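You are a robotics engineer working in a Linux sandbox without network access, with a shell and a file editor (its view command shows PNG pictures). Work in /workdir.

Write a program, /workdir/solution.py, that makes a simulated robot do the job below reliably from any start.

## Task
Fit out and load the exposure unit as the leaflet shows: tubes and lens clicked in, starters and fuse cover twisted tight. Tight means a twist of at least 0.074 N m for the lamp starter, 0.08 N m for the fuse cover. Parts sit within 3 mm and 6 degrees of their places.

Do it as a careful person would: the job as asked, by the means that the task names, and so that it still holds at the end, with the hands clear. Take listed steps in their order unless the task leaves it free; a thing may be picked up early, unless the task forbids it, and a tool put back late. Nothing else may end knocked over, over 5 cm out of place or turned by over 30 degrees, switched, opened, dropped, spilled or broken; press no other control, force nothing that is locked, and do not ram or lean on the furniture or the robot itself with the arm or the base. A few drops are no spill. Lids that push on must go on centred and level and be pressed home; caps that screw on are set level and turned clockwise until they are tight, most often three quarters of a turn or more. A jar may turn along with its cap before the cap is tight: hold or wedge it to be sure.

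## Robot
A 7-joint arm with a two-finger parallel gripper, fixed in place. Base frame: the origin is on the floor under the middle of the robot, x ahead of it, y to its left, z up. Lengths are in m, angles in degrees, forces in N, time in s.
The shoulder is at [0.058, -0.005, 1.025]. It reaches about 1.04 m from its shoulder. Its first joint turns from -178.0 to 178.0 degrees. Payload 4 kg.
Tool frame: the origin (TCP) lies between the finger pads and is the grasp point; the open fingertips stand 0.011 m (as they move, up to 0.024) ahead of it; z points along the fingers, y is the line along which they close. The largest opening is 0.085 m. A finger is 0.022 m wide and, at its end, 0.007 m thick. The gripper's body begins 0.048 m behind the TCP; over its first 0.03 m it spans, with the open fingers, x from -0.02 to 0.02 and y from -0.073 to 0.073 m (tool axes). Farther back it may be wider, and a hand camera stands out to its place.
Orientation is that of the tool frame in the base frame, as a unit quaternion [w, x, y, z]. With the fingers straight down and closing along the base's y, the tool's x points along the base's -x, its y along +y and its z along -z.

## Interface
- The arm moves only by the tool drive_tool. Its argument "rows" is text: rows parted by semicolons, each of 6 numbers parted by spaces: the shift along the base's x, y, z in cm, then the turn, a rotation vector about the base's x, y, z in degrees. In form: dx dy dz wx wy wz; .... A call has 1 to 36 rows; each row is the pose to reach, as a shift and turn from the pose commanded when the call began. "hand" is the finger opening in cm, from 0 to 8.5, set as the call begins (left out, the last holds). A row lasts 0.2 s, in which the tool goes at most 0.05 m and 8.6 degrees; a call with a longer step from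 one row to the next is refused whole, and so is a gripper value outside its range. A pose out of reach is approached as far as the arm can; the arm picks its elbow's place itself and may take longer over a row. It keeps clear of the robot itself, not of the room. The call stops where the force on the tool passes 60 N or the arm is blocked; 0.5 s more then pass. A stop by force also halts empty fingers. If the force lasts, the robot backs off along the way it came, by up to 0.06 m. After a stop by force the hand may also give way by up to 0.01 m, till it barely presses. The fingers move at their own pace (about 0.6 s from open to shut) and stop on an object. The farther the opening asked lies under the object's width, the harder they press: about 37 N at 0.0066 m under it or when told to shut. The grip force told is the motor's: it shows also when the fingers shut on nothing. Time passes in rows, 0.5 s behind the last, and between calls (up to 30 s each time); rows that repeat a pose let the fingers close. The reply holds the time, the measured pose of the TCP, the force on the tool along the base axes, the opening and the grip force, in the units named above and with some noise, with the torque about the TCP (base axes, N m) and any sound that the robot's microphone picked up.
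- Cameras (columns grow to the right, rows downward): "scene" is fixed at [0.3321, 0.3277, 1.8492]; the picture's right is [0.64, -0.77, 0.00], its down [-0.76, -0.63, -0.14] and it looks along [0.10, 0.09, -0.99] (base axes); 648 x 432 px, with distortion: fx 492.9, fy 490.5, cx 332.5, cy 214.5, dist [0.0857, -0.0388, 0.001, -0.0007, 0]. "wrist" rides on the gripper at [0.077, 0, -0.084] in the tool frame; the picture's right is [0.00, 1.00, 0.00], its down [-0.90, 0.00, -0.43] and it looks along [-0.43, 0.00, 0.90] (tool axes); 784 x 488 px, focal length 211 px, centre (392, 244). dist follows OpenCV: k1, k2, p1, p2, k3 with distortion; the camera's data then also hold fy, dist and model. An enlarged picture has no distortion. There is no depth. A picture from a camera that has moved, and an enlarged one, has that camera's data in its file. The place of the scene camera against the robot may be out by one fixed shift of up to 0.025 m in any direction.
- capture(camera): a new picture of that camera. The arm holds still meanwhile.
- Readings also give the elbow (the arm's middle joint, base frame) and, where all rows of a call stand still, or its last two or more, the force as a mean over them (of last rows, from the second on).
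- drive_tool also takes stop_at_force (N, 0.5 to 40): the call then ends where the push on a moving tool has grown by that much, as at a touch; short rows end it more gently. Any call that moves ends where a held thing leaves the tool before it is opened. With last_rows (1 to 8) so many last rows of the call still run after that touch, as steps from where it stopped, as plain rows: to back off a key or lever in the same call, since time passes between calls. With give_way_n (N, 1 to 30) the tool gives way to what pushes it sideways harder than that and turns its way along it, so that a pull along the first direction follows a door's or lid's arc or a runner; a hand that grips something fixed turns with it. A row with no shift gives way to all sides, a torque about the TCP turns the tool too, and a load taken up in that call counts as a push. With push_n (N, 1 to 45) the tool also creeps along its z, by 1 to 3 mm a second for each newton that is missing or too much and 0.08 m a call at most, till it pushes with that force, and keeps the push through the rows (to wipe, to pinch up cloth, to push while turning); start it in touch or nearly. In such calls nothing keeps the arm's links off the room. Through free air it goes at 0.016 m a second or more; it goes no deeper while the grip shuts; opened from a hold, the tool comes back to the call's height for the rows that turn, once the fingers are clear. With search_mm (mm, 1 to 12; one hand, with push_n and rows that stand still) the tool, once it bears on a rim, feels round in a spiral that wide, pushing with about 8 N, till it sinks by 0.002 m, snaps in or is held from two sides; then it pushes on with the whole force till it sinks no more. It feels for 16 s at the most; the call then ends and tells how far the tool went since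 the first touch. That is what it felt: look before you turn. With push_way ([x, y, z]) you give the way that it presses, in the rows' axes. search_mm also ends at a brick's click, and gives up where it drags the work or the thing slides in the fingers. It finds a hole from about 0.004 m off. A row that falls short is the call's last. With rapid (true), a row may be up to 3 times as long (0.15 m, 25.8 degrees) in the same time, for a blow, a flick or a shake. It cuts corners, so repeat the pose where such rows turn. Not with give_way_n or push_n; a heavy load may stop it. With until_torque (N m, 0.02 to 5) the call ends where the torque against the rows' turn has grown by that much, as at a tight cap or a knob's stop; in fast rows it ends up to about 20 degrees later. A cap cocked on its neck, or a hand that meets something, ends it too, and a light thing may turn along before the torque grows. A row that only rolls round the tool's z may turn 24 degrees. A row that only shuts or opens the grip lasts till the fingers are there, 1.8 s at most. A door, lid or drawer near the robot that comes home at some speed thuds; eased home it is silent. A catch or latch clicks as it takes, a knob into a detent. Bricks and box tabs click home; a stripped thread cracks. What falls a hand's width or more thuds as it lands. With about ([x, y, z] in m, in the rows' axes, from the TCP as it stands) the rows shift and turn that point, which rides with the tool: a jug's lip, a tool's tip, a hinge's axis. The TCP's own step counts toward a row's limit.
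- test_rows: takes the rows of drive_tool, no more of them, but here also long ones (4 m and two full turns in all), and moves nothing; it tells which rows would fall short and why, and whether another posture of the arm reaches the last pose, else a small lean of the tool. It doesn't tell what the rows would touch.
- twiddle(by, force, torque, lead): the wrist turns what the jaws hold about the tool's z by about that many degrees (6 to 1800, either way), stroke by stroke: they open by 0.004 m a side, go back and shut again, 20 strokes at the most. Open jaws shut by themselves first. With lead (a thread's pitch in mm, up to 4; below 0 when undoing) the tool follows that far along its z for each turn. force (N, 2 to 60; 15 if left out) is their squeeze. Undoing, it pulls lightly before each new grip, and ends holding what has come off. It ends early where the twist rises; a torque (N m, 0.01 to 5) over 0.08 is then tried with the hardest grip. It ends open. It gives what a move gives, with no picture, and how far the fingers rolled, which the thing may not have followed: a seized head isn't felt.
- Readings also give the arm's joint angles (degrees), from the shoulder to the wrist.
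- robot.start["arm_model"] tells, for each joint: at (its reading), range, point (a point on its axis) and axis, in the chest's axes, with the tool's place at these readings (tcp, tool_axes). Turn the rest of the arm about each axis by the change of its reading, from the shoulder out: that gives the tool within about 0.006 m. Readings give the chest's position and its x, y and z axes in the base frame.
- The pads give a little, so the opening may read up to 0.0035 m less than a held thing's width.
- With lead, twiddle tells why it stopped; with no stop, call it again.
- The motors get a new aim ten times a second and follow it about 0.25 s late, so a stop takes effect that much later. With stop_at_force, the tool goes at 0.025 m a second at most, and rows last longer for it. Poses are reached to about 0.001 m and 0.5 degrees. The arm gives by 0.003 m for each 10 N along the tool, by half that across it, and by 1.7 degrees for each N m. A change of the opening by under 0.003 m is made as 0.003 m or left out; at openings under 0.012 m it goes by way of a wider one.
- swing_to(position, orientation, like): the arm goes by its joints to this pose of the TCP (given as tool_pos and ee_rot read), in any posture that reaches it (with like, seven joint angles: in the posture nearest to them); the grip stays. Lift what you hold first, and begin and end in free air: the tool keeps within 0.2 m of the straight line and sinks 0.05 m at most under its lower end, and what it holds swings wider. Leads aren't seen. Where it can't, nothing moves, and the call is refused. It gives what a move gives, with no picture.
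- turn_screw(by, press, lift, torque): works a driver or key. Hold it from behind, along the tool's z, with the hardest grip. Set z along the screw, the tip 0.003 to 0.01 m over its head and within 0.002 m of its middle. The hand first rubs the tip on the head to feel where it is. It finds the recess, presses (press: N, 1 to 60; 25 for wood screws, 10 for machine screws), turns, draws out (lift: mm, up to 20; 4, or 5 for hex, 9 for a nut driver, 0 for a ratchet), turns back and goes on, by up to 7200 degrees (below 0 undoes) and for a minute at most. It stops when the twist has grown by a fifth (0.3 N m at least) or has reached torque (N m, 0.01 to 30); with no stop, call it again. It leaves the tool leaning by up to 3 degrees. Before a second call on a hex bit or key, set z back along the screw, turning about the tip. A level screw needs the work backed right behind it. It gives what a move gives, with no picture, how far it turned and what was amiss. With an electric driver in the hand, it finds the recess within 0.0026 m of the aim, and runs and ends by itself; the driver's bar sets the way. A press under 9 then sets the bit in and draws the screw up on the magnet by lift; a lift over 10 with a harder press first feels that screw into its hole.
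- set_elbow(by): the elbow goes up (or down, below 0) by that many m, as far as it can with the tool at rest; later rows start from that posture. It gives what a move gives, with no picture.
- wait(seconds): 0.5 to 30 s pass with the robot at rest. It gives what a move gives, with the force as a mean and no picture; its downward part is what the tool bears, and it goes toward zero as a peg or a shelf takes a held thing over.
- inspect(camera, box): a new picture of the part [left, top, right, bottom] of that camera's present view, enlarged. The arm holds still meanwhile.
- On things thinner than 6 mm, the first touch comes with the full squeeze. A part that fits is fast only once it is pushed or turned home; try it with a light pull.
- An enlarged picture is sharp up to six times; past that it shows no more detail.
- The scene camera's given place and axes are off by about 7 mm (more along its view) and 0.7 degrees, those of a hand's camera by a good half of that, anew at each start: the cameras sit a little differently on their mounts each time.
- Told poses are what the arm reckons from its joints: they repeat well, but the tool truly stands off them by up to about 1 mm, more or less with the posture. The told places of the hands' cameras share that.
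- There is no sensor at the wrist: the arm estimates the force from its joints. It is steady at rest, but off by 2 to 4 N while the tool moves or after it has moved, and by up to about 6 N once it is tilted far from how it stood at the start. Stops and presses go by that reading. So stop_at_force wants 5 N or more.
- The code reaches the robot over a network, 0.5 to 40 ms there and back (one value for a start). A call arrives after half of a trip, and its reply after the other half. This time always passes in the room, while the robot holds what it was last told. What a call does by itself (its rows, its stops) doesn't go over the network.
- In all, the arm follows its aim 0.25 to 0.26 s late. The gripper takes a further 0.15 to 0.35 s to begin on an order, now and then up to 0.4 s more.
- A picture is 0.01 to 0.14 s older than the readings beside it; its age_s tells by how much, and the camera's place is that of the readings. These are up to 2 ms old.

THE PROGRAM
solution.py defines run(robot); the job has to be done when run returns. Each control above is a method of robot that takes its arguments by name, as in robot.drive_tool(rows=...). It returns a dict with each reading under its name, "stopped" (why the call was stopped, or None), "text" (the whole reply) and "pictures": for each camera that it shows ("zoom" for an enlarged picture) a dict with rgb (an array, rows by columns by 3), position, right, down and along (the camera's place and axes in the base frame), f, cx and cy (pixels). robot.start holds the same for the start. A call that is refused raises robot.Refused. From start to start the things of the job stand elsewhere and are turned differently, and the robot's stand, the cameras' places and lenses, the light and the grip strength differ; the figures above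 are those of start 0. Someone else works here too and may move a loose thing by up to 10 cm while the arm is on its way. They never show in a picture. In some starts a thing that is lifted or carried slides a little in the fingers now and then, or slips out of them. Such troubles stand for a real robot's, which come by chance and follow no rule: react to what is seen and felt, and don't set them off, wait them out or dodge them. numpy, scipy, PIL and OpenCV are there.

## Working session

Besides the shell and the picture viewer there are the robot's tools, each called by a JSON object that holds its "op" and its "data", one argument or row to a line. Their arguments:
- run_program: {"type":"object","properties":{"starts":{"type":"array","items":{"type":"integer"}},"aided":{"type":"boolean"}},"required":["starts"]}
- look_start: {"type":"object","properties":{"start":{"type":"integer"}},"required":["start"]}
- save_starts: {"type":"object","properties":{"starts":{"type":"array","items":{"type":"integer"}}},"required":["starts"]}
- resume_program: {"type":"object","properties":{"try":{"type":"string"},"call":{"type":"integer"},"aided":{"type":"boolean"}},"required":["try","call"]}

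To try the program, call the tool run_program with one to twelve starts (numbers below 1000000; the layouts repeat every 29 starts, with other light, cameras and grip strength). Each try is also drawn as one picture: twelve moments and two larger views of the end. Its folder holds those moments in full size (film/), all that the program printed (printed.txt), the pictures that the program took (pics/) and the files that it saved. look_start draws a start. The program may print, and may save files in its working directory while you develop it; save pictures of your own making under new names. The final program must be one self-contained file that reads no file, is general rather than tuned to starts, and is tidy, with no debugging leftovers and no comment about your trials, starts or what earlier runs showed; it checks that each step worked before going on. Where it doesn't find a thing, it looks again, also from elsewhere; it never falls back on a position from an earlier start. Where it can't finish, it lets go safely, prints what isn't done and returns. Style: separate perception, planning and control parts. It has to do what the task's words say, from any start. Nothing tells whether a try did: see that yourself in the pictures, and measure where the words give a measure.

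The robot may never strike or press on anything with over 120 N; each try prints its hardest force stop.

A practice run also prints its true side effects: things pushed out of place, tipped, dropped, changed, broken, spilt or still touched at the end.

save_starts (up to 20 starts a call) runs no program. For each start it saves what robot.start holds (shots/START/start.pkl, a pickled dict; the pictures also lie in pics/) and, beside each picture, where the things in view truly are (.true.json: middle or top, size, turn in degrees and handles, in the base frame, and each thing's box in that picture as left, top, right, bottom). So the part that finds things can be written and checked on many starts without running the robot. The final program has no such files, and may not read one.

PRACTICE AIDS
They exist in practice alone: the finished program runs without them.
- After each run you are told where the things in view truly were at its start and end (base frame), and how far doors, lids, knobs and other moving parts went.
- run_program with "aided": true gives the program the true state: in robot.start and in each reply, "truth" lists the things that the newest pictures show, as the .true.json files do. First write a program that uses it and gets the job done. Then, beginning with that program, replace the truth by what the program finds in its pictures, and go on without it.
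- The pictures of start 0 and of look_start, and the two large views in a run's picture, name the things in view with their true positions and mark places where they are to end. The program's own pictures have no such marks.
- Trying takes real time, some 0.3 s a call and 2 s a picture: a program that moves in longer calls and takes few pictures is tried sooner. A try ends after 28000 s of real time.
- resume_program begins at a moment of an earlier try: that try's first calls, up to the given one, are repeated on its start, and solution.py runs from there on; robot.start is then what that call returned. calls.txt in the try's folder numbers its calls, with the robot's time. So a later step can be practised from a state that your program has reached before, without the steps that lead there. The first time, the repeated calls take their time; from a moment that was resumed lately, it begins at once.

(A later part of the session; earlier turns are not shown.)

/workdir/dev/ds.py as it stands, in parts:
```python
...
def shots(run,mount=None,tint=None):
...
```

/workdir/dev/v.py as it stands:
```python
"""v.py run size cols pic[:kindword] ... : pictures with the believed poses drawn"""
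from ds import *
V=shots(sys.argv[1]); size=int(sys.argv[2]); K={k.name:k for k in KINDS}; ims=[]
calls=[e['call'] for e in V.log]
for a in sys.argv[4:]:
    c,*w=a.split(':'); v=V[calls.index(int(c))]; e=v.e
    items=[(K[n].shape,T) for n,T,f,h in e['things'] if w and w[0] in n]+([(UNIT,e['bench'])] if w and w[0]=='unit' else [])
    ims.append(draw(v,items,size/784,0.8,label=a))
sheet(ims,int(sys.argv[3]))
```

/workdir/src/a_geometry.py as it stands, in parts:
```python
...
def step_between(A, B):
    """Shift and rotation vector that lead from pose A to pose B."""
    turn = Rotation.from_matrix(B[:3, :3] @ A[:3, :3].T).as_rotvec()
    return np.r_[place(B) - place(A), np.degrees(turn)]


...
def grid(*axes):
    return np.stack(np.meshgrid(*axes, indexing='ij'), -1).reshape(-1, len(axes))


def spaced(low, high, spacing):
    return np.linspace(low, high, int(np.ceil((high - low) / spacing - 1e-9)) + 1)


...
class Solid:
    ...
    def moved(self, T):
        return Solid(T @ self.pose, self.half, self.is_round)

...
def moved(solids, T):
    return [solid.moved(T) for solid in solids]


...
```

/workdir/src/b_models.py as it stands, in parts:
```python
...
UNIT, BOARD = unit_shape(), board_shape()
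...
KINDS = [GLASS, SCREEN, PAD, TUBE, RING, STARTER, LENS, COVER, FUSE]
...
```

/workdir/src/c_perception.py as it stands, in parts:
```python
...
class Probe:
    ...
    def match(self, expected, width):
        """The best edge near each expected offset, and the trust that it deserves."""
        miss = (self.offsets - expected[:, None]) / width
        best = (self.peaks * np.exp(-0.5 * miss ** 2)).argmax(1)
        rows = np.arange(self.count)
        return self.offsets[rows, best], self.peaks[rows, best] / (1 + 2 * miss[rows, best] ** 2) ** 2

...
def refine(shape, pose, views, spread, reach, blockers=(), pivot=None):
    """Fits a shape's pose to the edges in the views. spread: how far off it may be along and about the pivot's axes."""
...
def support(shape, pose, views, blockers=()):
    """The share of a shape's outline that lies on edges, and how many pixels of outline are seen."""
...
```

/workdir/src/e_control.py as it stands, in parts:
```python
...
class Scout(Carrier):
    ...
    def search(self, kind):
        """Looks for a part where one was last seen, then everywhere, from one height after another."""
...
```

View /workdir/runs/031_start141/film.png

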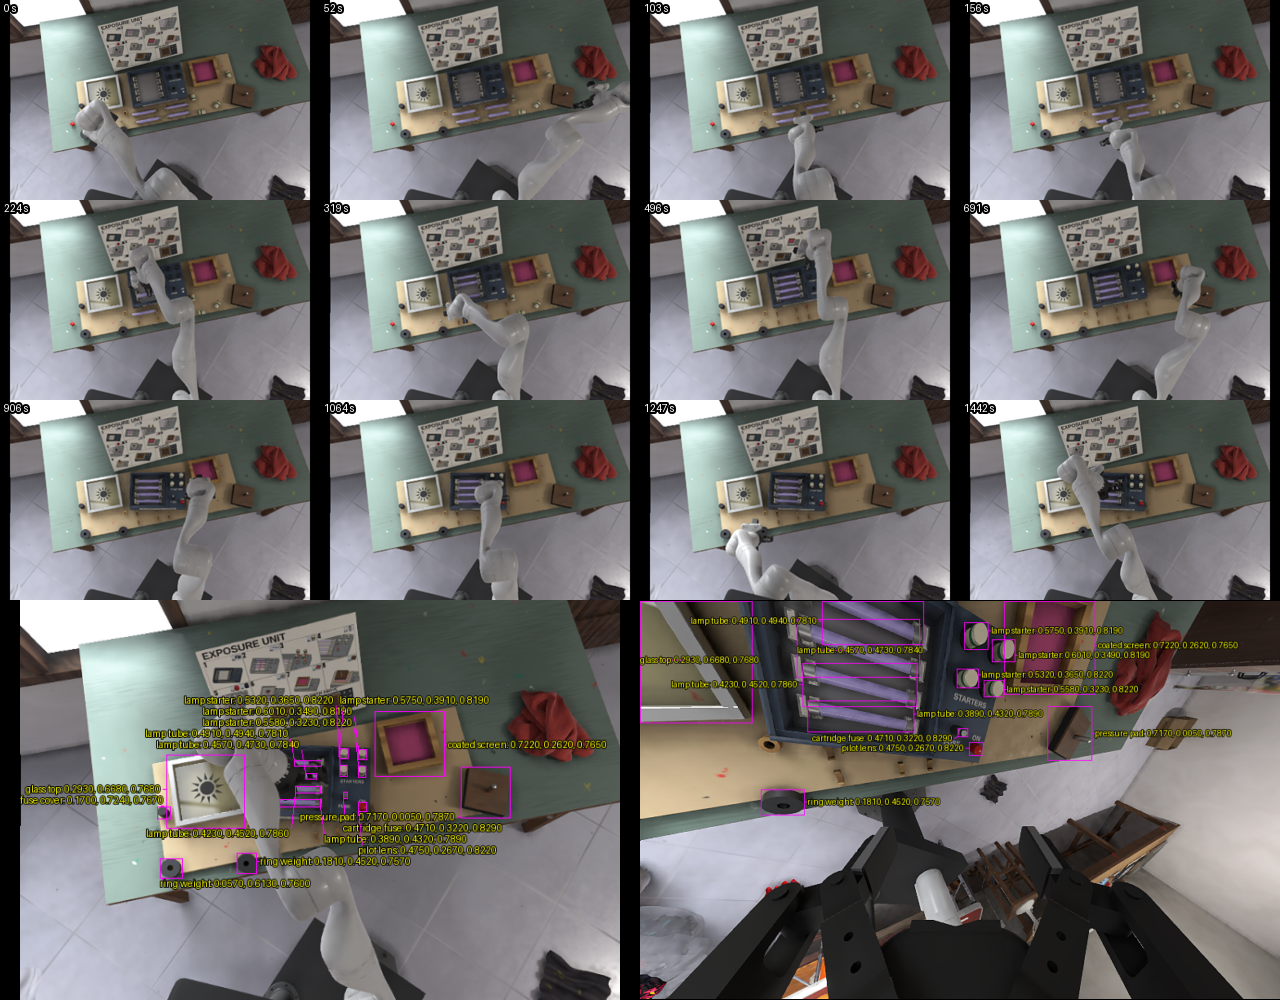

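```bash
cd /workdir; grep -n "SEAT pilot" runs/031_start141/log.txt; W=260 dev/L '031_start141' 462 517 | cut -c1-260
```

```text
615:* [65] SEAT pilot lens 9
#462 t797 [-358.7 -200.6 116.7] F [0.8 0.4 0.6] T [-0.26, 0.03, -0.1] w85.1 g0 [93 58 -4 48 14 87 -14]
#463 pic 145
* examined <lens [-351.6 -128.6 10.2] ax [-0.43 -0.9 0.] s0.89 > <lens [-351. -128.5 11.1] ax [-0.43 -0.9 0.] s0.88 > <lens [-351. -128.5 11.] ax [-0.43 -0.9 0.] s0.90 > 0.94
* move pilot lens cost 5.3 tilt 29->60 goal [185. -75. 58.] seat grip [16.7 0. 13.7] q7 -105->-42
#464 t801 [-366.3 -161.2 67.5] F [0.9 1.6 0.9] T [-0.26, 0.07, -0.26] w45.2 g0 [110 54 17 75 21 50 -94]
#465 pic 146
* stand-off [-0.16 -0. -0.1 0.01 -0.03 -0.24] 0.94
#466 t802 [-364.5 -158.1 60.1] F [1.1 2.2 -0.3] T [-0.33, -0.01, -0.18] w45.2 g0 [110 54 17 75 21 49 -94]
#467 t805 [-356.3 -141.4 27.9] F [1.2 -0.3 0.4] T [-0.03, 0.15, 0.02] w45.2 g0 [108 58 17 75 21 45 -94]
#468 t807 [-356.5 -141.4 28.] F [0.4 0.6 1.2] T [-0.1, 0.09, 0.02] w20.3 g38 [108 58 17 74 21 46 -95]
#469 t814 [201.6 -80.4 120.2] F [2.1 1.5 -2.] T [0.27, 0.33, 0.51] w20.3 g38 [-9 67 -30 64 -28 79 -58]
#470 pic 147
* in hand [0.47 0.1 0.31 -0.01 -0.13 2.91] 0.87 <lens [185.1 -76.1 105.7] ax [0.01 0.04 1.] s1.00 >
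* unit [0.99 5.01 0.05] 0.67
* seat [1.09 5.03 -0.01]
#471 t816 [201.5 -80.7 95.9] F [1.6 1.9 -3.3] T [0.3, 0.35, 0.36] w20.3 g37 [-9 69 -30 65 -28 75 -55]
#472 pic 148
* in hand [0.03 -0.17 0.02 -0. 0.1 1.37] 0.95 <lens [185.2 -75.6 81.4] ax [0. 0.02 1.] s1.00 >
* seat [0.42 7.14 0.02]
#473 t818 [199.5 -80.4 86.] F [1.1 1.4 -1.1] T [0.15, 0.06, 0.3] w20.3 g38 [-10 70 -32 66 -27 73 -53]
#474 t819 [199.5 -80.5 83.7] F [0.9 0.1 -0.3] T [0.32, 0.08, 0.37] w20.3 g38 [-10 70 -32 66 -27 73 -53] stopped in row 4: FORCE; the commanded pose now lies on the row's line, as far along as the tool got
#475 t820 [199.8 -80.1 83.7] F [1.2 0.4 -1.4] T [0.39, 0.16, 0.43] w20.3 g37 [-10 70 -32 66 -27 73 -53] stopped in row 3: FORCE; the commanded pose now lies on the row's line, as far along as the tool got
* felt 11.28 [-0.08 -0.83 11.26 0.08 -0.19 -0.05]
#476 t829 [203. -84. 75.7] F [2.6 2. 0.] T [0.13, 0.17, 0.54] w20.3 g38 [-10 71 -31 66 -27 74 -52] the tool went since the first touch: [-0.0007, -0.0051, -0.0079] stopped in row 1: it sank and bears again, or is held from two sides; the commanded pose is now 
#477 t830 [203. -84. 75.6] F [2.6 2.4 0.1] T [0.13, 0.26, 0.61] w20.3 g38 [-10 71 -31 65 -27 74 -52] stopped in row 3: FORCE; the commanded pose now lies on the row's line, as far along as the tool got
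* searched 3.16
#478 t831 [203.1 -84. 75.2] F [1.8 2.1 3.5] T [0.2, 0.28, 0.62] w20.3 g38 [-10 71 -31 66 -27 74 -52]
#479 t832 [203. -84. 75.] F [0.9 1.4 7.1] T [0.26, 0.33, 0.64] w20.3 g38 [-10 71 -31 66 -27 74 -52]
#480 t833 [203.9 -84.3 74.6] F [1.8 1. 11.3] T [0.32, 0.3, 0.62] w20.3 g38 [-10 71 -31 66 -27 74 -51]
#481 t834 [204.3 -84.5 74.2] F [2. 0. 13.1] T [0.34, 0.32, 0.63] w20.3 g38 [-10 71 -31 66 -27 74 -51]
#482 t835 [204.7 -84.6 72.8] F [1.1 0. 15.7] T [0.33, 0.29, 0.58] w20.3 g38 [-10 72 -31 65 -27 74 -51] heard: snap
#483 t836 [204.7 -84.6 72.9] F [1.9 3.2 0.9] T [0.07, 0.18, 0.55] w20.3 g38 [-10 71 -31 66 -27 74 -51]
#484 t837 [205. -84.5 71.9] F [2.3 2.7 -0.3] T [-0.05, 0.09, 0.51] w30.1 g0 [-10 71 -31 66 -27 73 -51]
#485 t838 [242.2 -96. 94.2] F [0.6 2.6 -2.4] T [0.16, 0.18, 0.36] w30.4 g0 [-12 70 -30 62 -26 80 -52]
#486 pic 149
* confirm <lens [184.1 -77.8 58.8] ax [-0. 0. 1.] s0.95 > 1.04
#487 t844 [179.5 -197.4 127.7] F [-0.4 1.9 1.] T [-0.22, -0.17, -0.16] w85.1 g0 [37 22 -3 122 45 22 -49]
#488 t845 [179.5 -197.8 129.3] F [2.6 1.4 1.2] T [-0.26, 0.27, -0.18] w85.1 g0 [36 22 -4 122 44 24 -46]
#489 pic 150
#490 t848 [211.4 -139.8 176.] F [0.8 -0.1 -1.4] T [0.01, 0.18, 0.09] w85.1 g0 [1 52 -36 62 6 88 2]
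#491 t850 [211.5 -139.8 175.8] F [0.3 1.6 -1.9] T [-0.08, 0.16, 0.21] w85.1 g0 [17 47 1 63 -18 90 19] out of reach, approached as far as the arm can: row 1
#492 pic 151
#493 t853 [135.3 -119.5 170.] F [0.8 0.1 -0.3] T [-0.16, 0.04, 0.07] w85.1 g0 [52 46 14 65 8 85 -12]
#494 pic 152
* examined <lens [188.3 -79.1 58.7] ax [0.01 -0.01 1.] s0.90 > <lens [188.1 -79.6 59.2] ax [-0. 0. 1.] s0.96 > <lens [188.1 -79.6 59.2] ax [0. 0. 1.] s0.96 > 0.99
#495 t856 [179.9 -198.2 129.5] F [-0.4 1. 0.8] T [-0.23, -0.18, -0.22] w85.1 g0 [43 22 5 122 37 22 -40]
#496 pic 153
#497 t859 [211.2 -139.8 174.9] F [1.3 0.8 -1.3] T [-0.07, 0.24, 0.08] w85.1 g0 [4 51 -28 62 0 88 6]
#498 pic 154
#499 t861 [135.5 -119.8 170.2] F [1.9 -0.1 1.2] T [0.06, 0.14, -0.02] w85.1 g0 [39 47 -13 65 24 89 -24]
#500 pic 155
* examined <lens [188.1 -79.6 59.2] ax [0. 0. 1.] s0.96 > <lens [188.2 -79.7 58.8] ax [-0.02 -0.01 1.] s0.83 > <lens [188.2 -79.7 58.8] ax [-0.02 -0.01 1.] s0.84 > 1.00
* move pilot lens cost 1.8 tilt 1->0 goal [185. -75. 58.] seat grip [0. 0. 17.8] q7 53->42
#501 t866 [187.2 -79.7 121.] F [0.5 1.5 -0.7] T [-0.29, -0.1, 0.09] w45.2 g0 [15 47 -34 76 28 64 35]
#502 pic 156
* stand-off [0.35 0.34 -0.06 -0. 0.41 -0.05] 0.97
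#503 t867 [187.7 -79. 113.7] F [0.4 1.4 -0.5] T [-0.26, -0.08, -0.05] w45.2 g0 [14 48 -34 75 28 64 35]
#504 t870 [188.2 -79.1 76.3] F [0. 0.6 0.2] T [-0.11, -0.06, 0.1] w45.2 g0 [15 51 -32 78 29 60 34]
#505 t871 [188.1 -79.2 76.4] F [-0.9 0.6 1.] T [-0.13, -0.07, 0.05] w20.9 g38 [15 51 -32 78 29 60 34]
#506 t873 [181.3 -76.1 117.4] F [0.8 5.7 -18.9] T [0.08, 0.3, 0.02] w20.9 g38 [16 48 -31 73 24 66 26]
#507 t874 [186. -75.3 123.8] F [0.1 2.3 -18.] T [0.33, 0.04, 0.1] w20.9 g38 [16 48 -31 73 24 66 26]
#508 pic 157
* in hand [-1.8 -0.06 4.77 0.04 -27.12 0.14] 0.71 <lens [186.8 -77. 101.4] ax [-0.22 0.4 0.89] s1.00 >
* unit [-28.5 -23.28 -3.21] 0.31
* seat [-39.04 -27.28 0.]
#509 t877 [193.9 -82.1 128.9] F [1. 4.5 -19.1] T [-0.1, 0.25, -0.08] w20.9 g38 [-16 46 -52 99 15 39 56]
#510 t878 [195.1 -80.1 130.] F [1.8 -2.3 -16.6] T [-0.37, 0.31, -0.04] w20.9 g38 [-17 46 -52 100 16 37 56]
#511 t878 [194.6 -81.1 127.4] F [2.7 -6.4 -15.] T [-0.31, 0.4, -0.03] w20.9 g37 [-16 46 -52 99 16 38 56]
#512 t880 [187. -78.2 152.3] F [1.4 4. -19.3] T [-0.28, 0.16, 0.03] w20.0 g38 [-17 44 -55 98 16 41 55]
#513 t880 [189. -78.4 201.9] F [0.4 0.3 -1.1] T [-0.06, -0.02, 0.07] w0.0 g30 [-19 41 -58 94 13 48 55] stopped in row 3: the held thing left the tool; the commanded pose is now the measured one
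#514 t883 [190.9 -134.8 231.4] F [1.1 0. -0.4] T [-0.28, -0.02, 0.04] w0.0 g30 [6 26 -29 89 6 66 28]
#515 t885 [167.2 -207.8 351.7] F [0.6 -0.1 -0.1] T [-0.06, 0.04, -0.05] w0.0 g30 [30 10 -1 85 0 85 0]
* posture reset [29.8 9.8 -1. 85.2 0.1 84.7 0.2]
#516 t888 [191.7 -80.9 125.9] F [2.1 1.5 -1.8] T [-0.17, 0.12, 0.27] w0.0 g30 [2 36 -21 100 -22 39 88]
* SETBACK the part has slipped out of the fingers
#517 t890 [191.8 -81.1 127.3] F [2. 1.3 -1.8] T [-0.13, 0.14, 0.23] w10.1 g0 [2 36 -21 100 -22 39 88]
```

```bash
cd /workdir/dev; export OMP_NUM_THREADS=1 OPENBLAS_NUM_THREADS=1; python v.py 031_start137 640 3 539:pad 541:pad 543:pad 545:pad 568:pad 570:pad 593:pad 595:pad 597:pad; cat ds.py | head -80
```

```text
"""offline dataset access"""
import json,glob,os,sys,time,pickle
import numpy as np, cv2
_src=''.join(open(f).read() for f in sorted(glob.glob('/workdir/src/*.py')))
open('/tmp/sol_%d.py'%os.getuid(),'w').write(_src)
exec(compile(_src,'/tmp/sol_%d.py'%os.getuid(),'exec'))
np.set_printoptions(precision=2,suppress=True,linewidth=170)
RUNS={int(d.split('start')[1]):d for d in sorted(glob.glob('/workdir/runs/01[01]_start*'))}
def pic(f):
    j=json.load(open(f[:-4]+'.json')); j['rgb']=cv2.imread(f)[...,::-1]; return j
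def truth_bench(tr):
    t=[t for t in tr if t['name']=='glass top'][0]; T=shift(np.array(t['centre'])*1000)@spin(Z*t['yaw'])@shift(254.3,-12.4,0); T[2,3]=752; return T
def load(s,mount=np.eye(4),tags=None):
    d=RUNS[s]; L=json.load(open(d+'/log.json')); fs=[f for f in sorted(glob.glob(d+'/pics/*.png')) if '/000_' not in f]; out=[]
    for e,f in zip(L['log'],fs):
        if tags and e['tag'] not in tags: continue
        T=shift(np.array(e['p'])*1000); T[:3,:3]=e['R']; v=View.of(pic(f),mount,[x.grown(1) for x in moved(finger_solids(e['w']*1000)+HAND_BODY[:2],T)]); v.tool=T; v.opening=e['w']*1000; v.tag=e['tag']; v.truth=e['truth']; v.P=e['P'] and np.array(e['P'])*1000; v.name=f.split('runs/')[1]; out.append(v)
    return L['start'],out
def draw(view,items,k=1.0,gamma=0.7,crop=None,blockers=(),label=''):
    im=(255*(view.rgb/255.)**gamma).astype(np.uint8)[...,::-1]; o=np.zeros(2)
    if crop is not None:
        P,r=crop; c=view.project(P); h=float(r*view.scale(P)); k=k/(2*h); o=c-h; n=int(round(2*h*k))
        im=cv2.warpAffine(im,np.array([[k,0,-o[0]*k],[0,k,-o[1]*k]]),(n,n),flags=cv2.INTER_CUBIC)
    else: im=cv2.warpAffine(im,np.array([[k,0,0],[0,k,0.]]),(int(im.shape[1]*k),int(im.shape[0]*k)),flags=cv2.INTER_CUBIC)
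    for n,(shape,pose) in enumerate(items):
        P,_=shape.outline(pose,view.eye); P=P[view.shows(P,blockers)]
        for q in (view.project(P)-o)*k: cv2.circle(im,(int(q[0]*16),int(q[1]*16)),10,[(0,255,255),(255,0,255),(255,255,0),(0,128,255)][n%4],-1,cv2.LINE_AA,4)
    cv2.putText(im,label,(3,14),0,0.5,(0,0,255),1,cv2.LINE_AA)
    return im
def sheet(ims,cols,out='/workdir/tmp/m.png'):
    h=max(i.shape[0] for i in ims); w=max(i.shape[1] for i in ims); S=np.zeros((h*-(-len(ims)//cols),w*cols,3),np.uint8)
    for n,i in enumerate(ims): S[n//cols*h:n//cols*h+i.shape[0],n%cols*w:n%cols*w+i.shape[1]]=i
    cv2.imwrite(out,S)
def cal(s): return pickle.load(open('/workdir/tmp/cal.pkl','rb'))[s]
def fitdims(make,dims,cases,spread=(3,3,3,3,3,3),reaches=(2,1,0.5,0.5),prior=3.):
    """cases: [pose,views,blockers]; fits shared dims and each pose"""
    keys=list(dims); x=np.array([dims[k] for k in keys],float); x0=x.copy(); n=len(keys)
    class Fixed(Shape):
        def __init__(s,sh): s.__dict__=dict(sh.__dict__)
    for reach in reaches:
        sh=make(**dict(zip(keys,x))); D=[]
        for k in range(n):
            for h in (1e-3,-1e-3):
                e=make(**dict(zip(keys,x+np.eye(n)[k]*h))).edges
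                if e.shape==sh.edges.shape: D.append((e[:,:3]-sh.edges[:,:3])/h); break
            else: raise Exception(keys[k])
        from scipy.spatial import cKDTree
        tree=cKDTree(sh.edges[:,:3]); probes=[];Js=[]
        for c,case in enumerate(cases):
            pose,views,bl=case
            for v in views:
                p=Probe(v,sh,pose,reach,bl)
                if not p.count: continue
                idx=tree.query(apply(inverse(pose),p.points))[1]; J=np.zeros((p.count,n+6*len(cases)))
                for k in range(n): J[:,k]=((D[k][idx]@pose[:3,:3].T)*p.slope).sum(1)
                J[:,n+6*c:n+6*c+6]=p.motion(place(pose)); probes.append(p); Js.append(J)
        sp=np.r_[np.full(n,prior),np.tile(spread,len(cases))]; st=solve(probes,Js,np.diag(1/sp),np.r_[x0-x,np.zeros(6*len(cases))]/sp); x=x+st[:n]
        for c,case in enumerate(cases): case[0]=stepped(case[0],st[n+6*c:n+6*c+6])
    r={k:round(float(a),2) for k,a in zip(keys,x)}; sh=make(**r); print(r,'support',np.array([support(sh,c[0],c[1],c[2])[0] for c in cases]))
    return sh
def tpose(t):
    """truth -> pose with z along the part's axis"""
    T=shift(np.array(t['centre'])*1000)@spin(Z*t['yaw'])
    if t['name']=='lamp tube': return T@spin(Y*90)
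    return T@spin(X*t['tilt'])
KN={'lamp tube':TUBE,'lamp starter':STARTER,'cartridge fuse':FUSE,'pilot lens':LENS,'fuse cover':COVER,'glass top':GLASS,'coated screen':SCREEN,'pressure pad':PAD,'ring weight':RING}
def gt(s): return pickle.load(open('/workdir/tmp/gt.pkl','rb'))[s]

def DEBUG(*a): pass
def NOTE(*a): pass
def shots(run,mount=None,tint=None):
    d=glob.glob('/workdir/runs/'+run)[0]; L=pickle.load(open(d+'/shots.pkl','rb')); fs=sorted(glob.glob(d+'/pics/*_zoom.png'),key=lambda f:(int(os.path.basename(f).split('_')[0]),f)); fs=fs[len(fs)-len(L):]
    class Lazy:
        def __len__(s): return len(L)
        log=L; files=fs
        def __getitem__(s,k):
            if isinstance(k,slice): return [s[i] for i in range(len(L))[k]]
            e=L[k]; v=View.of(pic(fs[k]),e['mount'] if mount is None else mount,[x.grown(1) for x in moved(finger_solids(e['opening'])+HAND_BODY[:2],e['tool'])],e['tint'] if tint is None else tint); v.e=e; return v
    return Lazy()
def run_truth(V):
```

View /workdir/tmp/m.png

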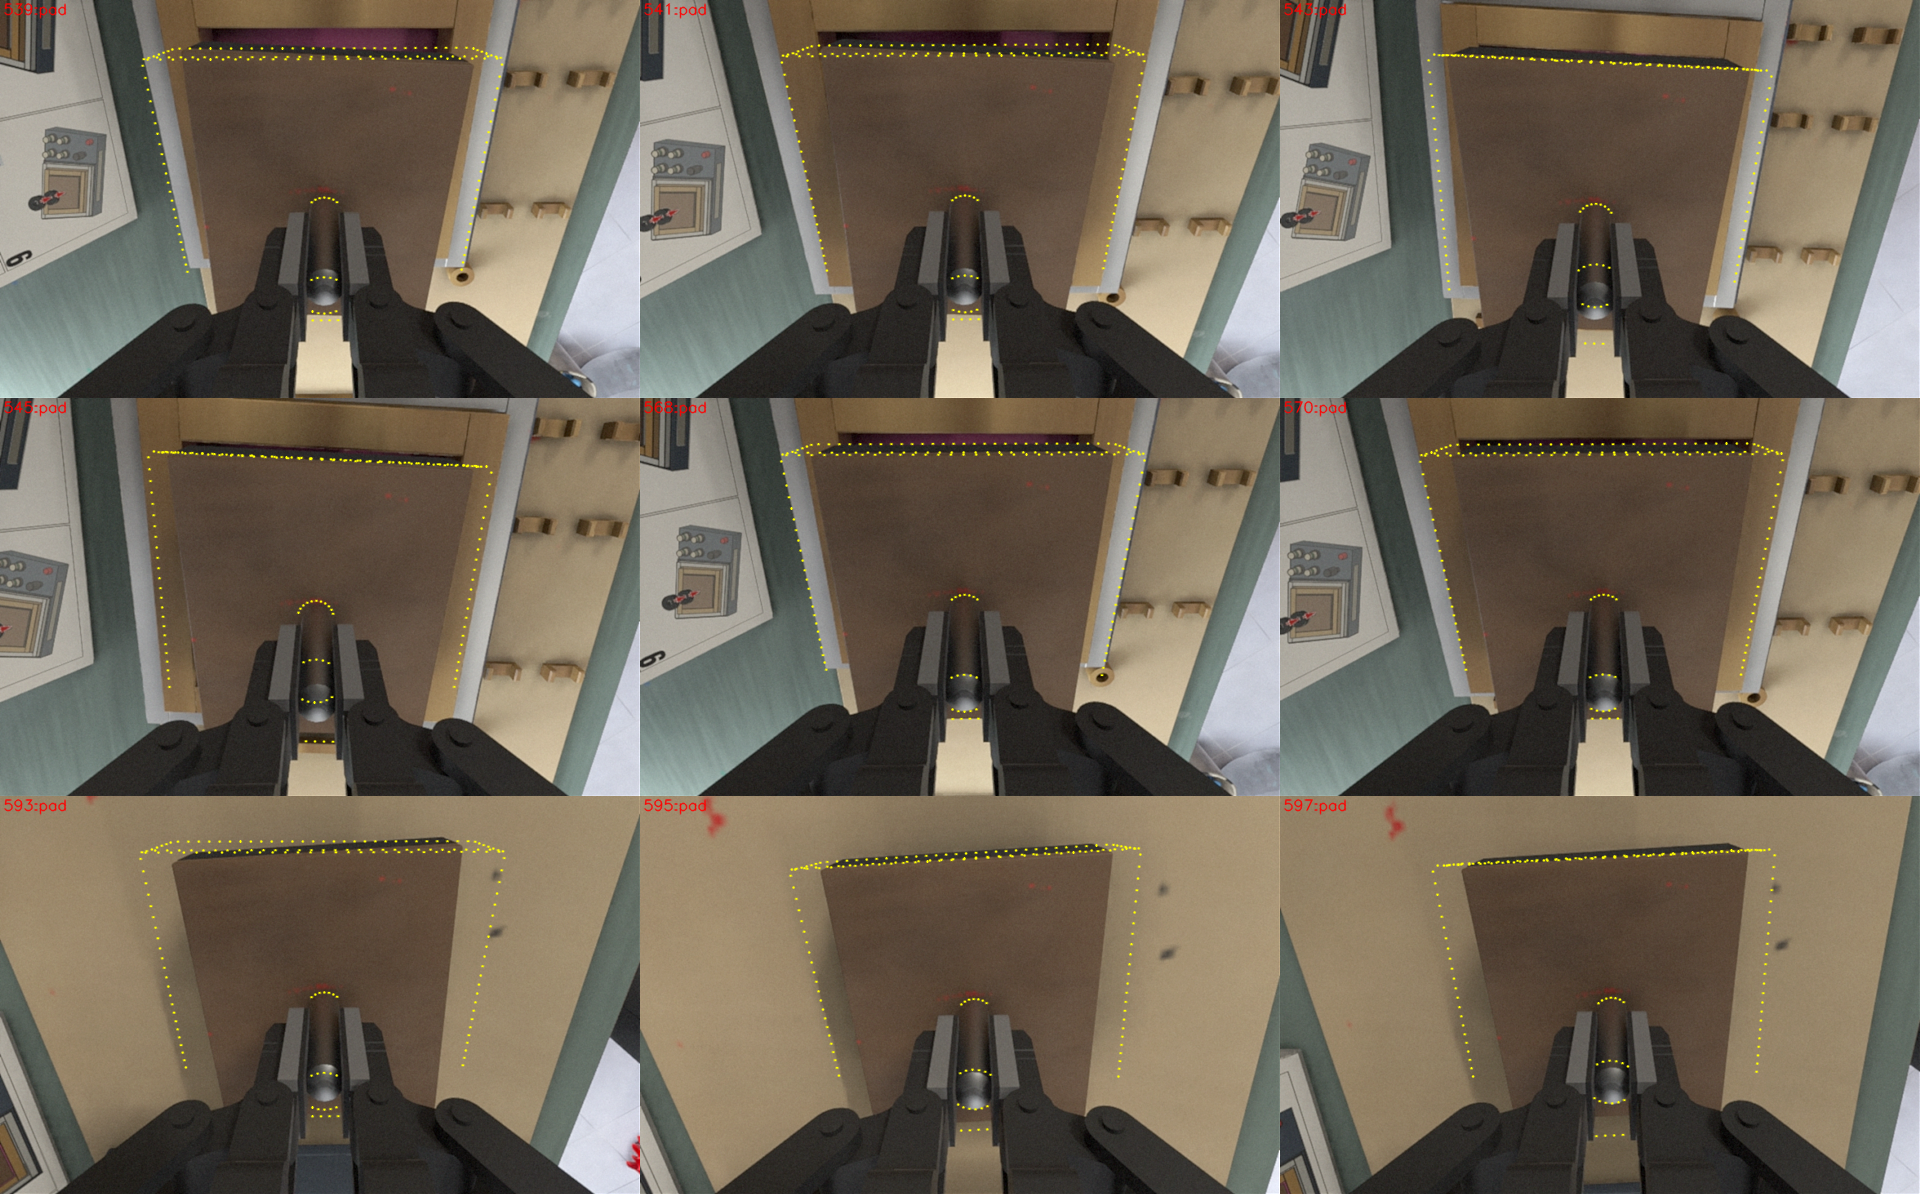

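```bash
cd /workdir/dev; export OMP_NUM_THREADS=1 OPENBLAS_NUM_THREADS=1; python v.py 031_start141 960 2 470:unit 472:unit 486:unit 492:unit; grep -E "^\*.*(unit|seat|calibrated)" ../runs/031_start141/log.txt | sed -E 's/ +/ /g' | cut -c1-200 | head -50
```

```text
* [13] calibrated [462.8 479. 750.8] yaw -45.04 [ 1.81 2.48 1.36 -0.25 -0.04 0.21] [0.75 0.8 0.72 0.84 0.83 0.81]
* [38] move lamp tube cost 0.3 tilt 0->15 goal [-0. 60. 26.] seat grip [19.4 0. 0. ] q7 78->83
* [39] unit [-0.21 -0.04 -0.05] 0.75
* [39] seat [-0.17 -0.08 -0. ]
* [39] seat [ 0.97 -0.56 0. ]
* [41] move lamp tube cost 0.3 tilt 0->15 goal [ 0. -60. 26.] seat grip [19.4 0. 0. ] q7 -78->85
* [41] unit [0.42 0.07 0. ] 0.71
* [41] seat [0.43 0.06 0. ]
* [41] seat [ 0.47 -0.29 0. ]
* [43] move lamp tube cost 1.0 tilt 7->7 goal [-0. 20. 26.] seat grip [19.4 0. 0. ] q7 -76->84
* [44] unit [-0.21 -0.54 0.03] 0.73
* [44] seat [-0.21 -0.53 -0. ]
* [44] seat [-0.52 -0.57 -0. ]
* [46] move lamp tube cost 1.8 tilt 7->0 goal [ -0. -20. 26.] seat grip [19.4 0. 0. ] q7 74->84
* [47] unit [-0.17 0.26 -0.01] 0.73
* [47] seat [-0.17 0.26 0.01]
* [47] seat [0.37 0.22 0.01]
* [50] seat [0. 0. 0.]
* [50] seat [0. 0. 0.]
* [51] move lamp starter cost 0.8 tilt 15->15 goal [181. 75. 65.] seat grip [ 5.3 0. 25.4] q7 -90->67
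* [51] unit [-0.26 -0.12 0.23] 0.75
* [51] seat [ 0.04 0.62 -0. ]
* [51] seat [0.25 0.4 0. ]
* [53] seat [0. 0. 0.]
* [53] seat [0. 0. 0.]
* [54] move lamp starter cost 0.6 tilt 7->7 goal [131. 75. 65.] seat grip [ 2.7 0. 24.6] q7 -11->71
* [55] unit [ 0.33 0.29 -0.22] 0.77
* [55] seat [ 0.18 -0.28 -0. ]
* [55] seat [ 0.28 -0.46 0.01]
* [57] seat [0. 0. 0.]
* [57] seat [0. 0. 0.]
* [58] seat [0. 0. 0.]
* [58] seat [0. 0. 0.]
* [59] move lamp starter cost 0.2 tilt 0->0 goal [181. 25. 65.] seat grip [ 0. 0. 23.3] q7 -86->71
* [60] unit [ 0.07 0.16 -0.07] 0.76
* [60] seat [-0.07 -0.03 0. ]
* [60] seat [ 0.2 -0.1 0. ]
* [62] seat [0. 0. 0.]
* [62] seat [0. 0. 0.]
* [62] move lamp starter cost 0.2 tilt 0->0 goal [131. 25. 65.] seat grip [ 0. 0. 23.3] q7 -30->66
* [63] unit [-0.01 -0.11 -0.01] 0.75
* [63] seat [-0.02 -0.13 0.01]
* [63] seat [ 0.38 -0.21 0.01]
* [64] move fuse cost 0.4 tilt 0->0 goal [136. -50. 67.] seat grip [ 0. 0. 29.5] q7 99->-67
* [65] unit [-0.16 0.4 -0.01] 0.83
* [65] seat [-0.18 0.38 0. ]
* [65] seat [-0.24 0.33 0. ]
* [66] seat [0. 0. 0.]
* [66] seat [0. 0. 0.]
* [67] move pilot lens cost 5.3 tilt 29->60 goal [185. -75. 58.] seat grip [16.7 0. 13.7] q7 -105->-42
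```

View /workdir/tmp/m.png

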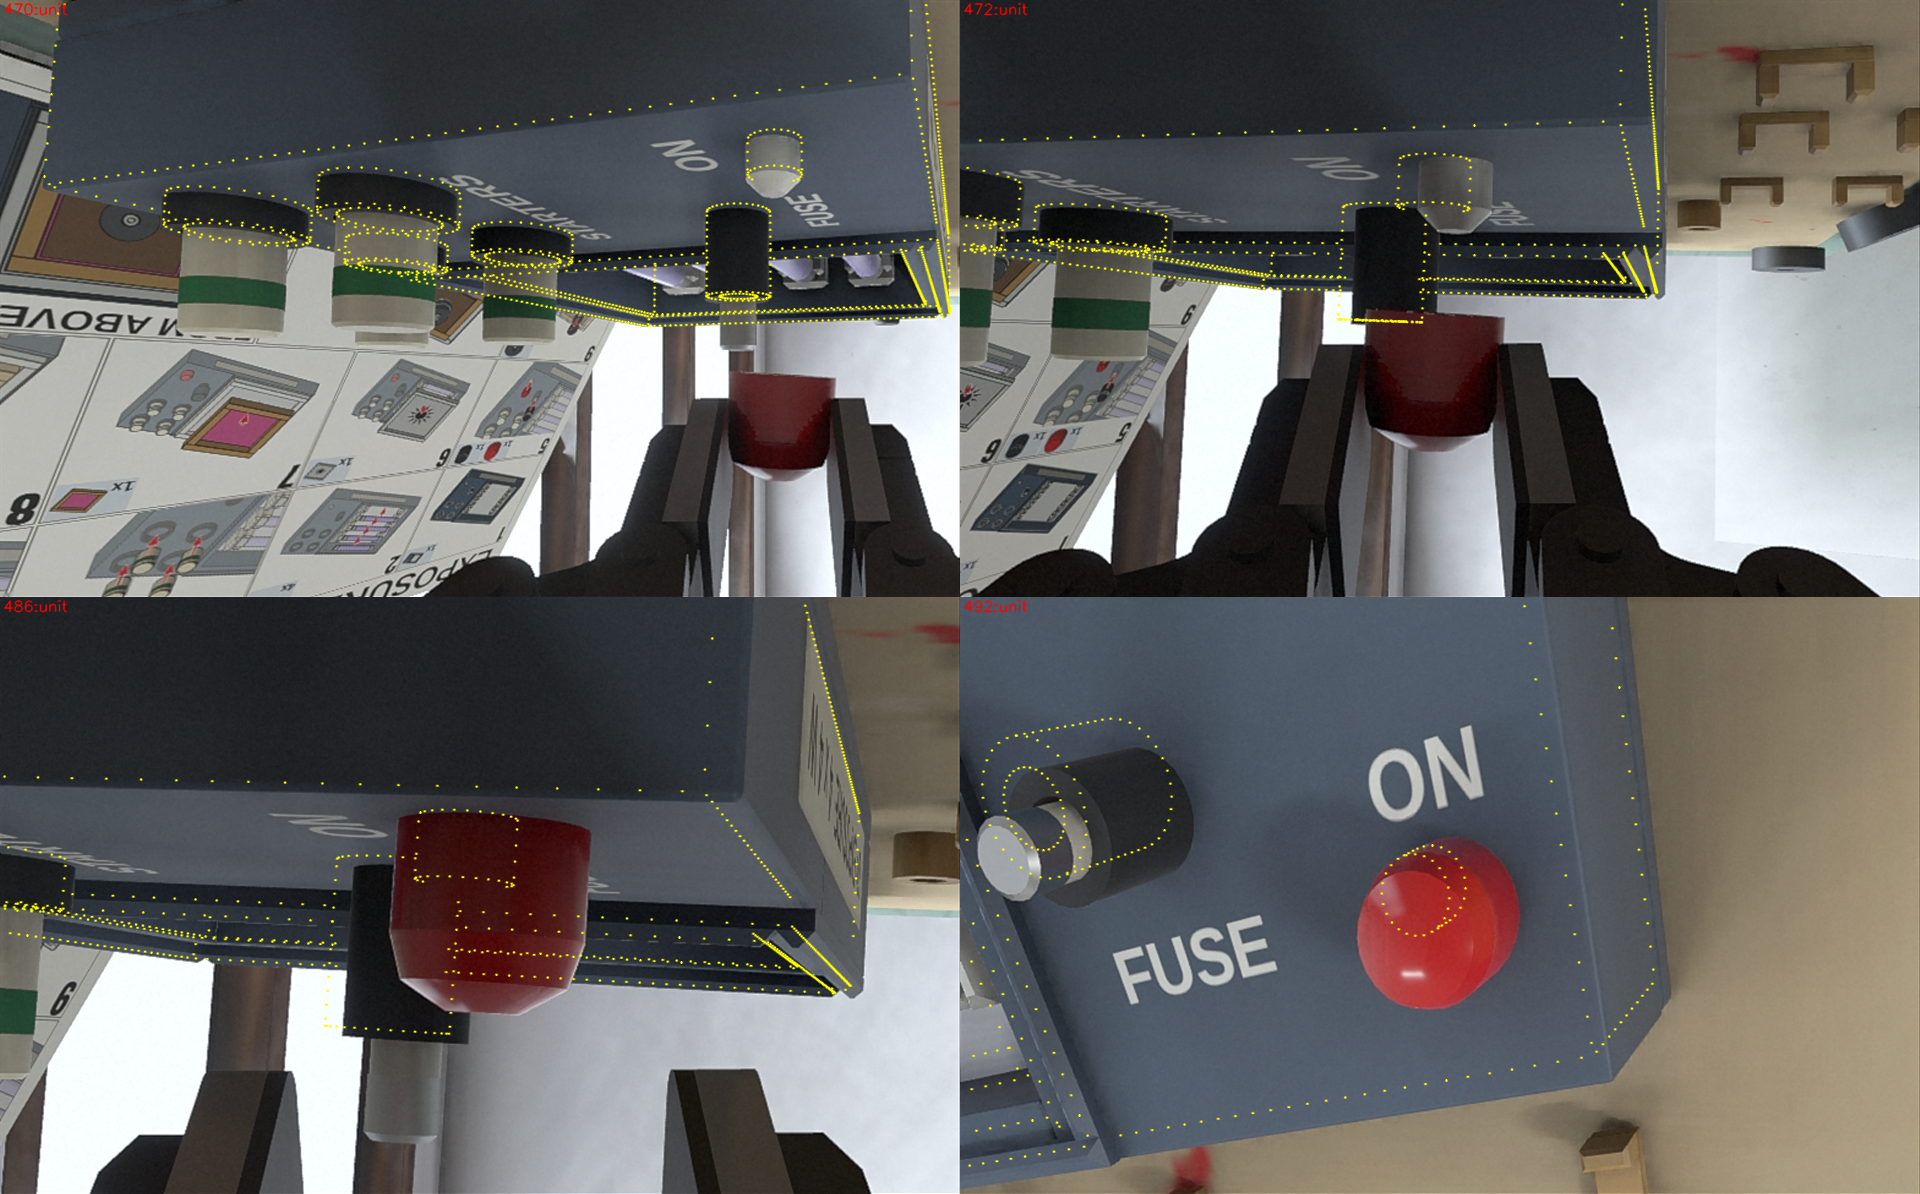

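```bash
cd /workdir; cat > tmp/s1.py <<'E'
import re,glob,numpy as np
rows=[]
for f in sorted(glob.glob('/workdir/runs/0[23]*_start*/log.txt')):
    for l in open(f):
        m=re.match(r'\* \[\d+\] unit( checked)? \[(.*?)\] ([\d.]+)',l)
        if m:
            v=np.array(m[2].split(),float)
            if len(v)==3: rows.append((f.split('/')[3],bool(m[1]),*v,float(m[3])))
print(len(rows))
a=np.array([r[2:] for r in rows]); d=np.hypot(a[:,0],a[:,1]); ch=np.array([r[1] for r in rows])
print(np.percentile(d[~ch],[50,90,99]),np.percentile(a[~ch,3],[1,10,50]),np.percentile(a[ch,3],[1,10,50]))
for r,x in zip(rows,d):
    if (x>1.6 or abs(r[4])>0.6) and '031_start141' not in r[0]: print(r)
E
python tmp/s1.py
cd dev; cat > u9.py <<'E'
from ds import *
V=shots('031_start141'); calls=[e['call'] for e in V.log]
v=V[calls.index(470)]; e=v.e; K={k.name:k for k in KINDS}
parts=[s for n,T,f,h in e['things'] for s in moved(K[n].shape.solids,T)]
b=e['bench']; print('as is',support(UNIT,b,[v],parts))
for span in (0,6,25):
    across = spaced(-span, span, max(span / 8, 1))
    start = search(UNIT, b, [v], grid(across, across, [0], [0], [0], across / 3), max(span / 8, 1), parts)
    for sp in ((2, 2, 0.01, 0.001, 0.001, 0.7),(2,2,0.7,0.1,0.1,0.7)):
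        found = refine(UNIT, start, [v], sp, 2 + span / 10, parts)
        print(span,step_between(b,start),step_between(b,found),support(UNIT,found,[v],parts))
E
OMP_NUM_THREADS=1 python u9.py
```

```text
1105
[0.44777226 1.06867148 9.5389094 ] [0.4816 0.65   0.74  ] [0.5248 0.7    0.78  ]
('020_start19', False, np.float64(1.45), np.float64(1.67), np.float64(-0.06), 0.62)
('020_start19', False, np.float64(-1.67), np.float64(-0.52), np.float64(0.04), 0.73)
('020_start6', False, np.float64(-1.74), np.float64(-0.94), np.float64(0.04), 0.82)
('021_start16', False, np.float64(-0.72), np.float64(-2.0), np.float64(0.07), 0.87)
('021_start25', False, np.float64(0.21), np.float64(-1.81), np.float64(0.1), 0.7)
('021_start25', False, np.float64(0.35), np.float64(-3.67), np.float64(0.06), 0.64)
('021_start27', False, np.float64(1.6), np.float64(0.22), np.float64(-0.12), 0.83)
('023_start16', True, np.float64(0.96), np.float64(1.32), np.float64(-0.03), 0.8)
('024_start9', True, np.float64(-1.56), np.float64(-0.75), np.float64(0.63), 0.75)
('028_start116', False, np.float64(0.59), np.float64(2.04), np.float64(0.12), 0.84)
('028_start129', False, np.float64(0.06), np.float64(2.51), np.float64(0.07), 0.79)
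('028_start131', False, np.float64(-0.41), np.float64(-1.75), np.float64(0.44), 0.84)
('030_start127', True, np.float64(-1.24), np.float64(1.16), np.float64(-0.06), 0.73)
('030_start127', True, np.float64(2.98), np.float64(-2.67), np.float64(0.09), 0.7)
('030_start127', True, np.float64(-1.41), np.float64(1.35), np.float64(0.02), 0.81)
('030_start135', True, np.float64(-2.78), np.float64(-4.22), np.float64(0.02), 0.44)
('030_start135', False, np.float64(-5.86), np.float64(-3.86), np.float64(-0.04), 0.54)
('030_start135', False, np.float64(-0.83), np.float64(1.97), np.float64(0.16), 0.67)
('030_start135', True, np.float64(9.38), np.float64(6.84), np.float64(-0.11), 0.58)
('030_start135', True, np.float64(-2.01), np.float64(-4.16), np.float64(0.02), 0.49)
('030_start135', False, np.float64(-9.31), np.float64(-2.66), np.float64(0.16), 0.57)
('030_start135', False, np.float64(10.45), np.float64(-2.59), np.float64(-0.54), 0.49)
('030_start135', False, np.float64(-9.85), np.float64(-5.8), np.float64(2.21), 0.26)
('030_start135', True, np.float64(-2.14), np.float64(-2.01), np.float64(1.13), 0.48)
('030_start135', True, np.float64(1.91), np.float64(0.65), np.float64(0.08), 0.57)
('030_start135', False, np.float64(0.56), np.float64(-8.44), np.float64(-0.06), 0.46)
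('030_start135', False, np.float64(0.97), np.float64(2.17), np.float64(0.23), 0.48)
('030_start135', False, np.float64(-8.77), np.float64(0.51), np.float64(0.18), 0.65)
('030_start135', True, np.float64(9.48), np.float64(7.54), np.float64(-0.12), 0.57)
('030_start135', True, np.float64(-3.33), np.float64(-2.85), np.float64(0.07), 0.55)
('030_start135', False, np.float64(-0.31), np.float64(3.05), np.float64(-0.02), 0.52)
('030_start135', False, np.float64(3.02), np.float64(-9.41), np.float64(-0.29), 0.46)
('030_start135', True, np.float64(0.48), np.float64(9.2), np.float64(0.25), 0.56)
('030_start135', False, np.float64(-9.05), np.float64(-5.81), np.float64(-0.01), 0.57)
('030_start135', False, np.float64(8.95), np.float64(-3.7), np.float64(-0.43), 0.48)
as is (np.float64(0.47336360034043573), np.float64(4232.839406425375))
0 [0. 0. 0. 0. 0. 0.] [ 0.09  1.2   0.   -0.   -0.   -0.15] (np.float64(0.5504265390906876), np.float64(4024.3955858976115))
0 [0. 0. 0. 0. 0. 0.] [ 0.47  0.59  0.66 -0.05 -0.16 -0.08] (np.float64(0.7958653893758929), np.float64(4109.295960737121))
6 [1. 5. 0. 0. 0. 0.] [ 0.99  5.01 -0.    0.   -0.    0.05] (np.float64(0.6750808946655167), np.float64(3707.0694028384323))
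6 [1. 5. 0. 0. 0. 0.] [ 1.68  4.29  0.15  0.04 -0.13 -0.33] (np.float64(0.7042517107512543), np.float64(3912.948416631681))
25 [0.   3.12 0.   0.   0.   0.  ] [ 1.41  3.69  0.    0.   -0.   -0.83] (np.float64(0.589262136075863), np.float64(3933.219449159307))
25 [0.   3.12 0.   0.   0.   0.  ] [ 0.48  0.65  0.65 -0.05 -0.17 -0.1 ] (np.float64(0.797237003930793), np.float64(4108.839392842394))
```

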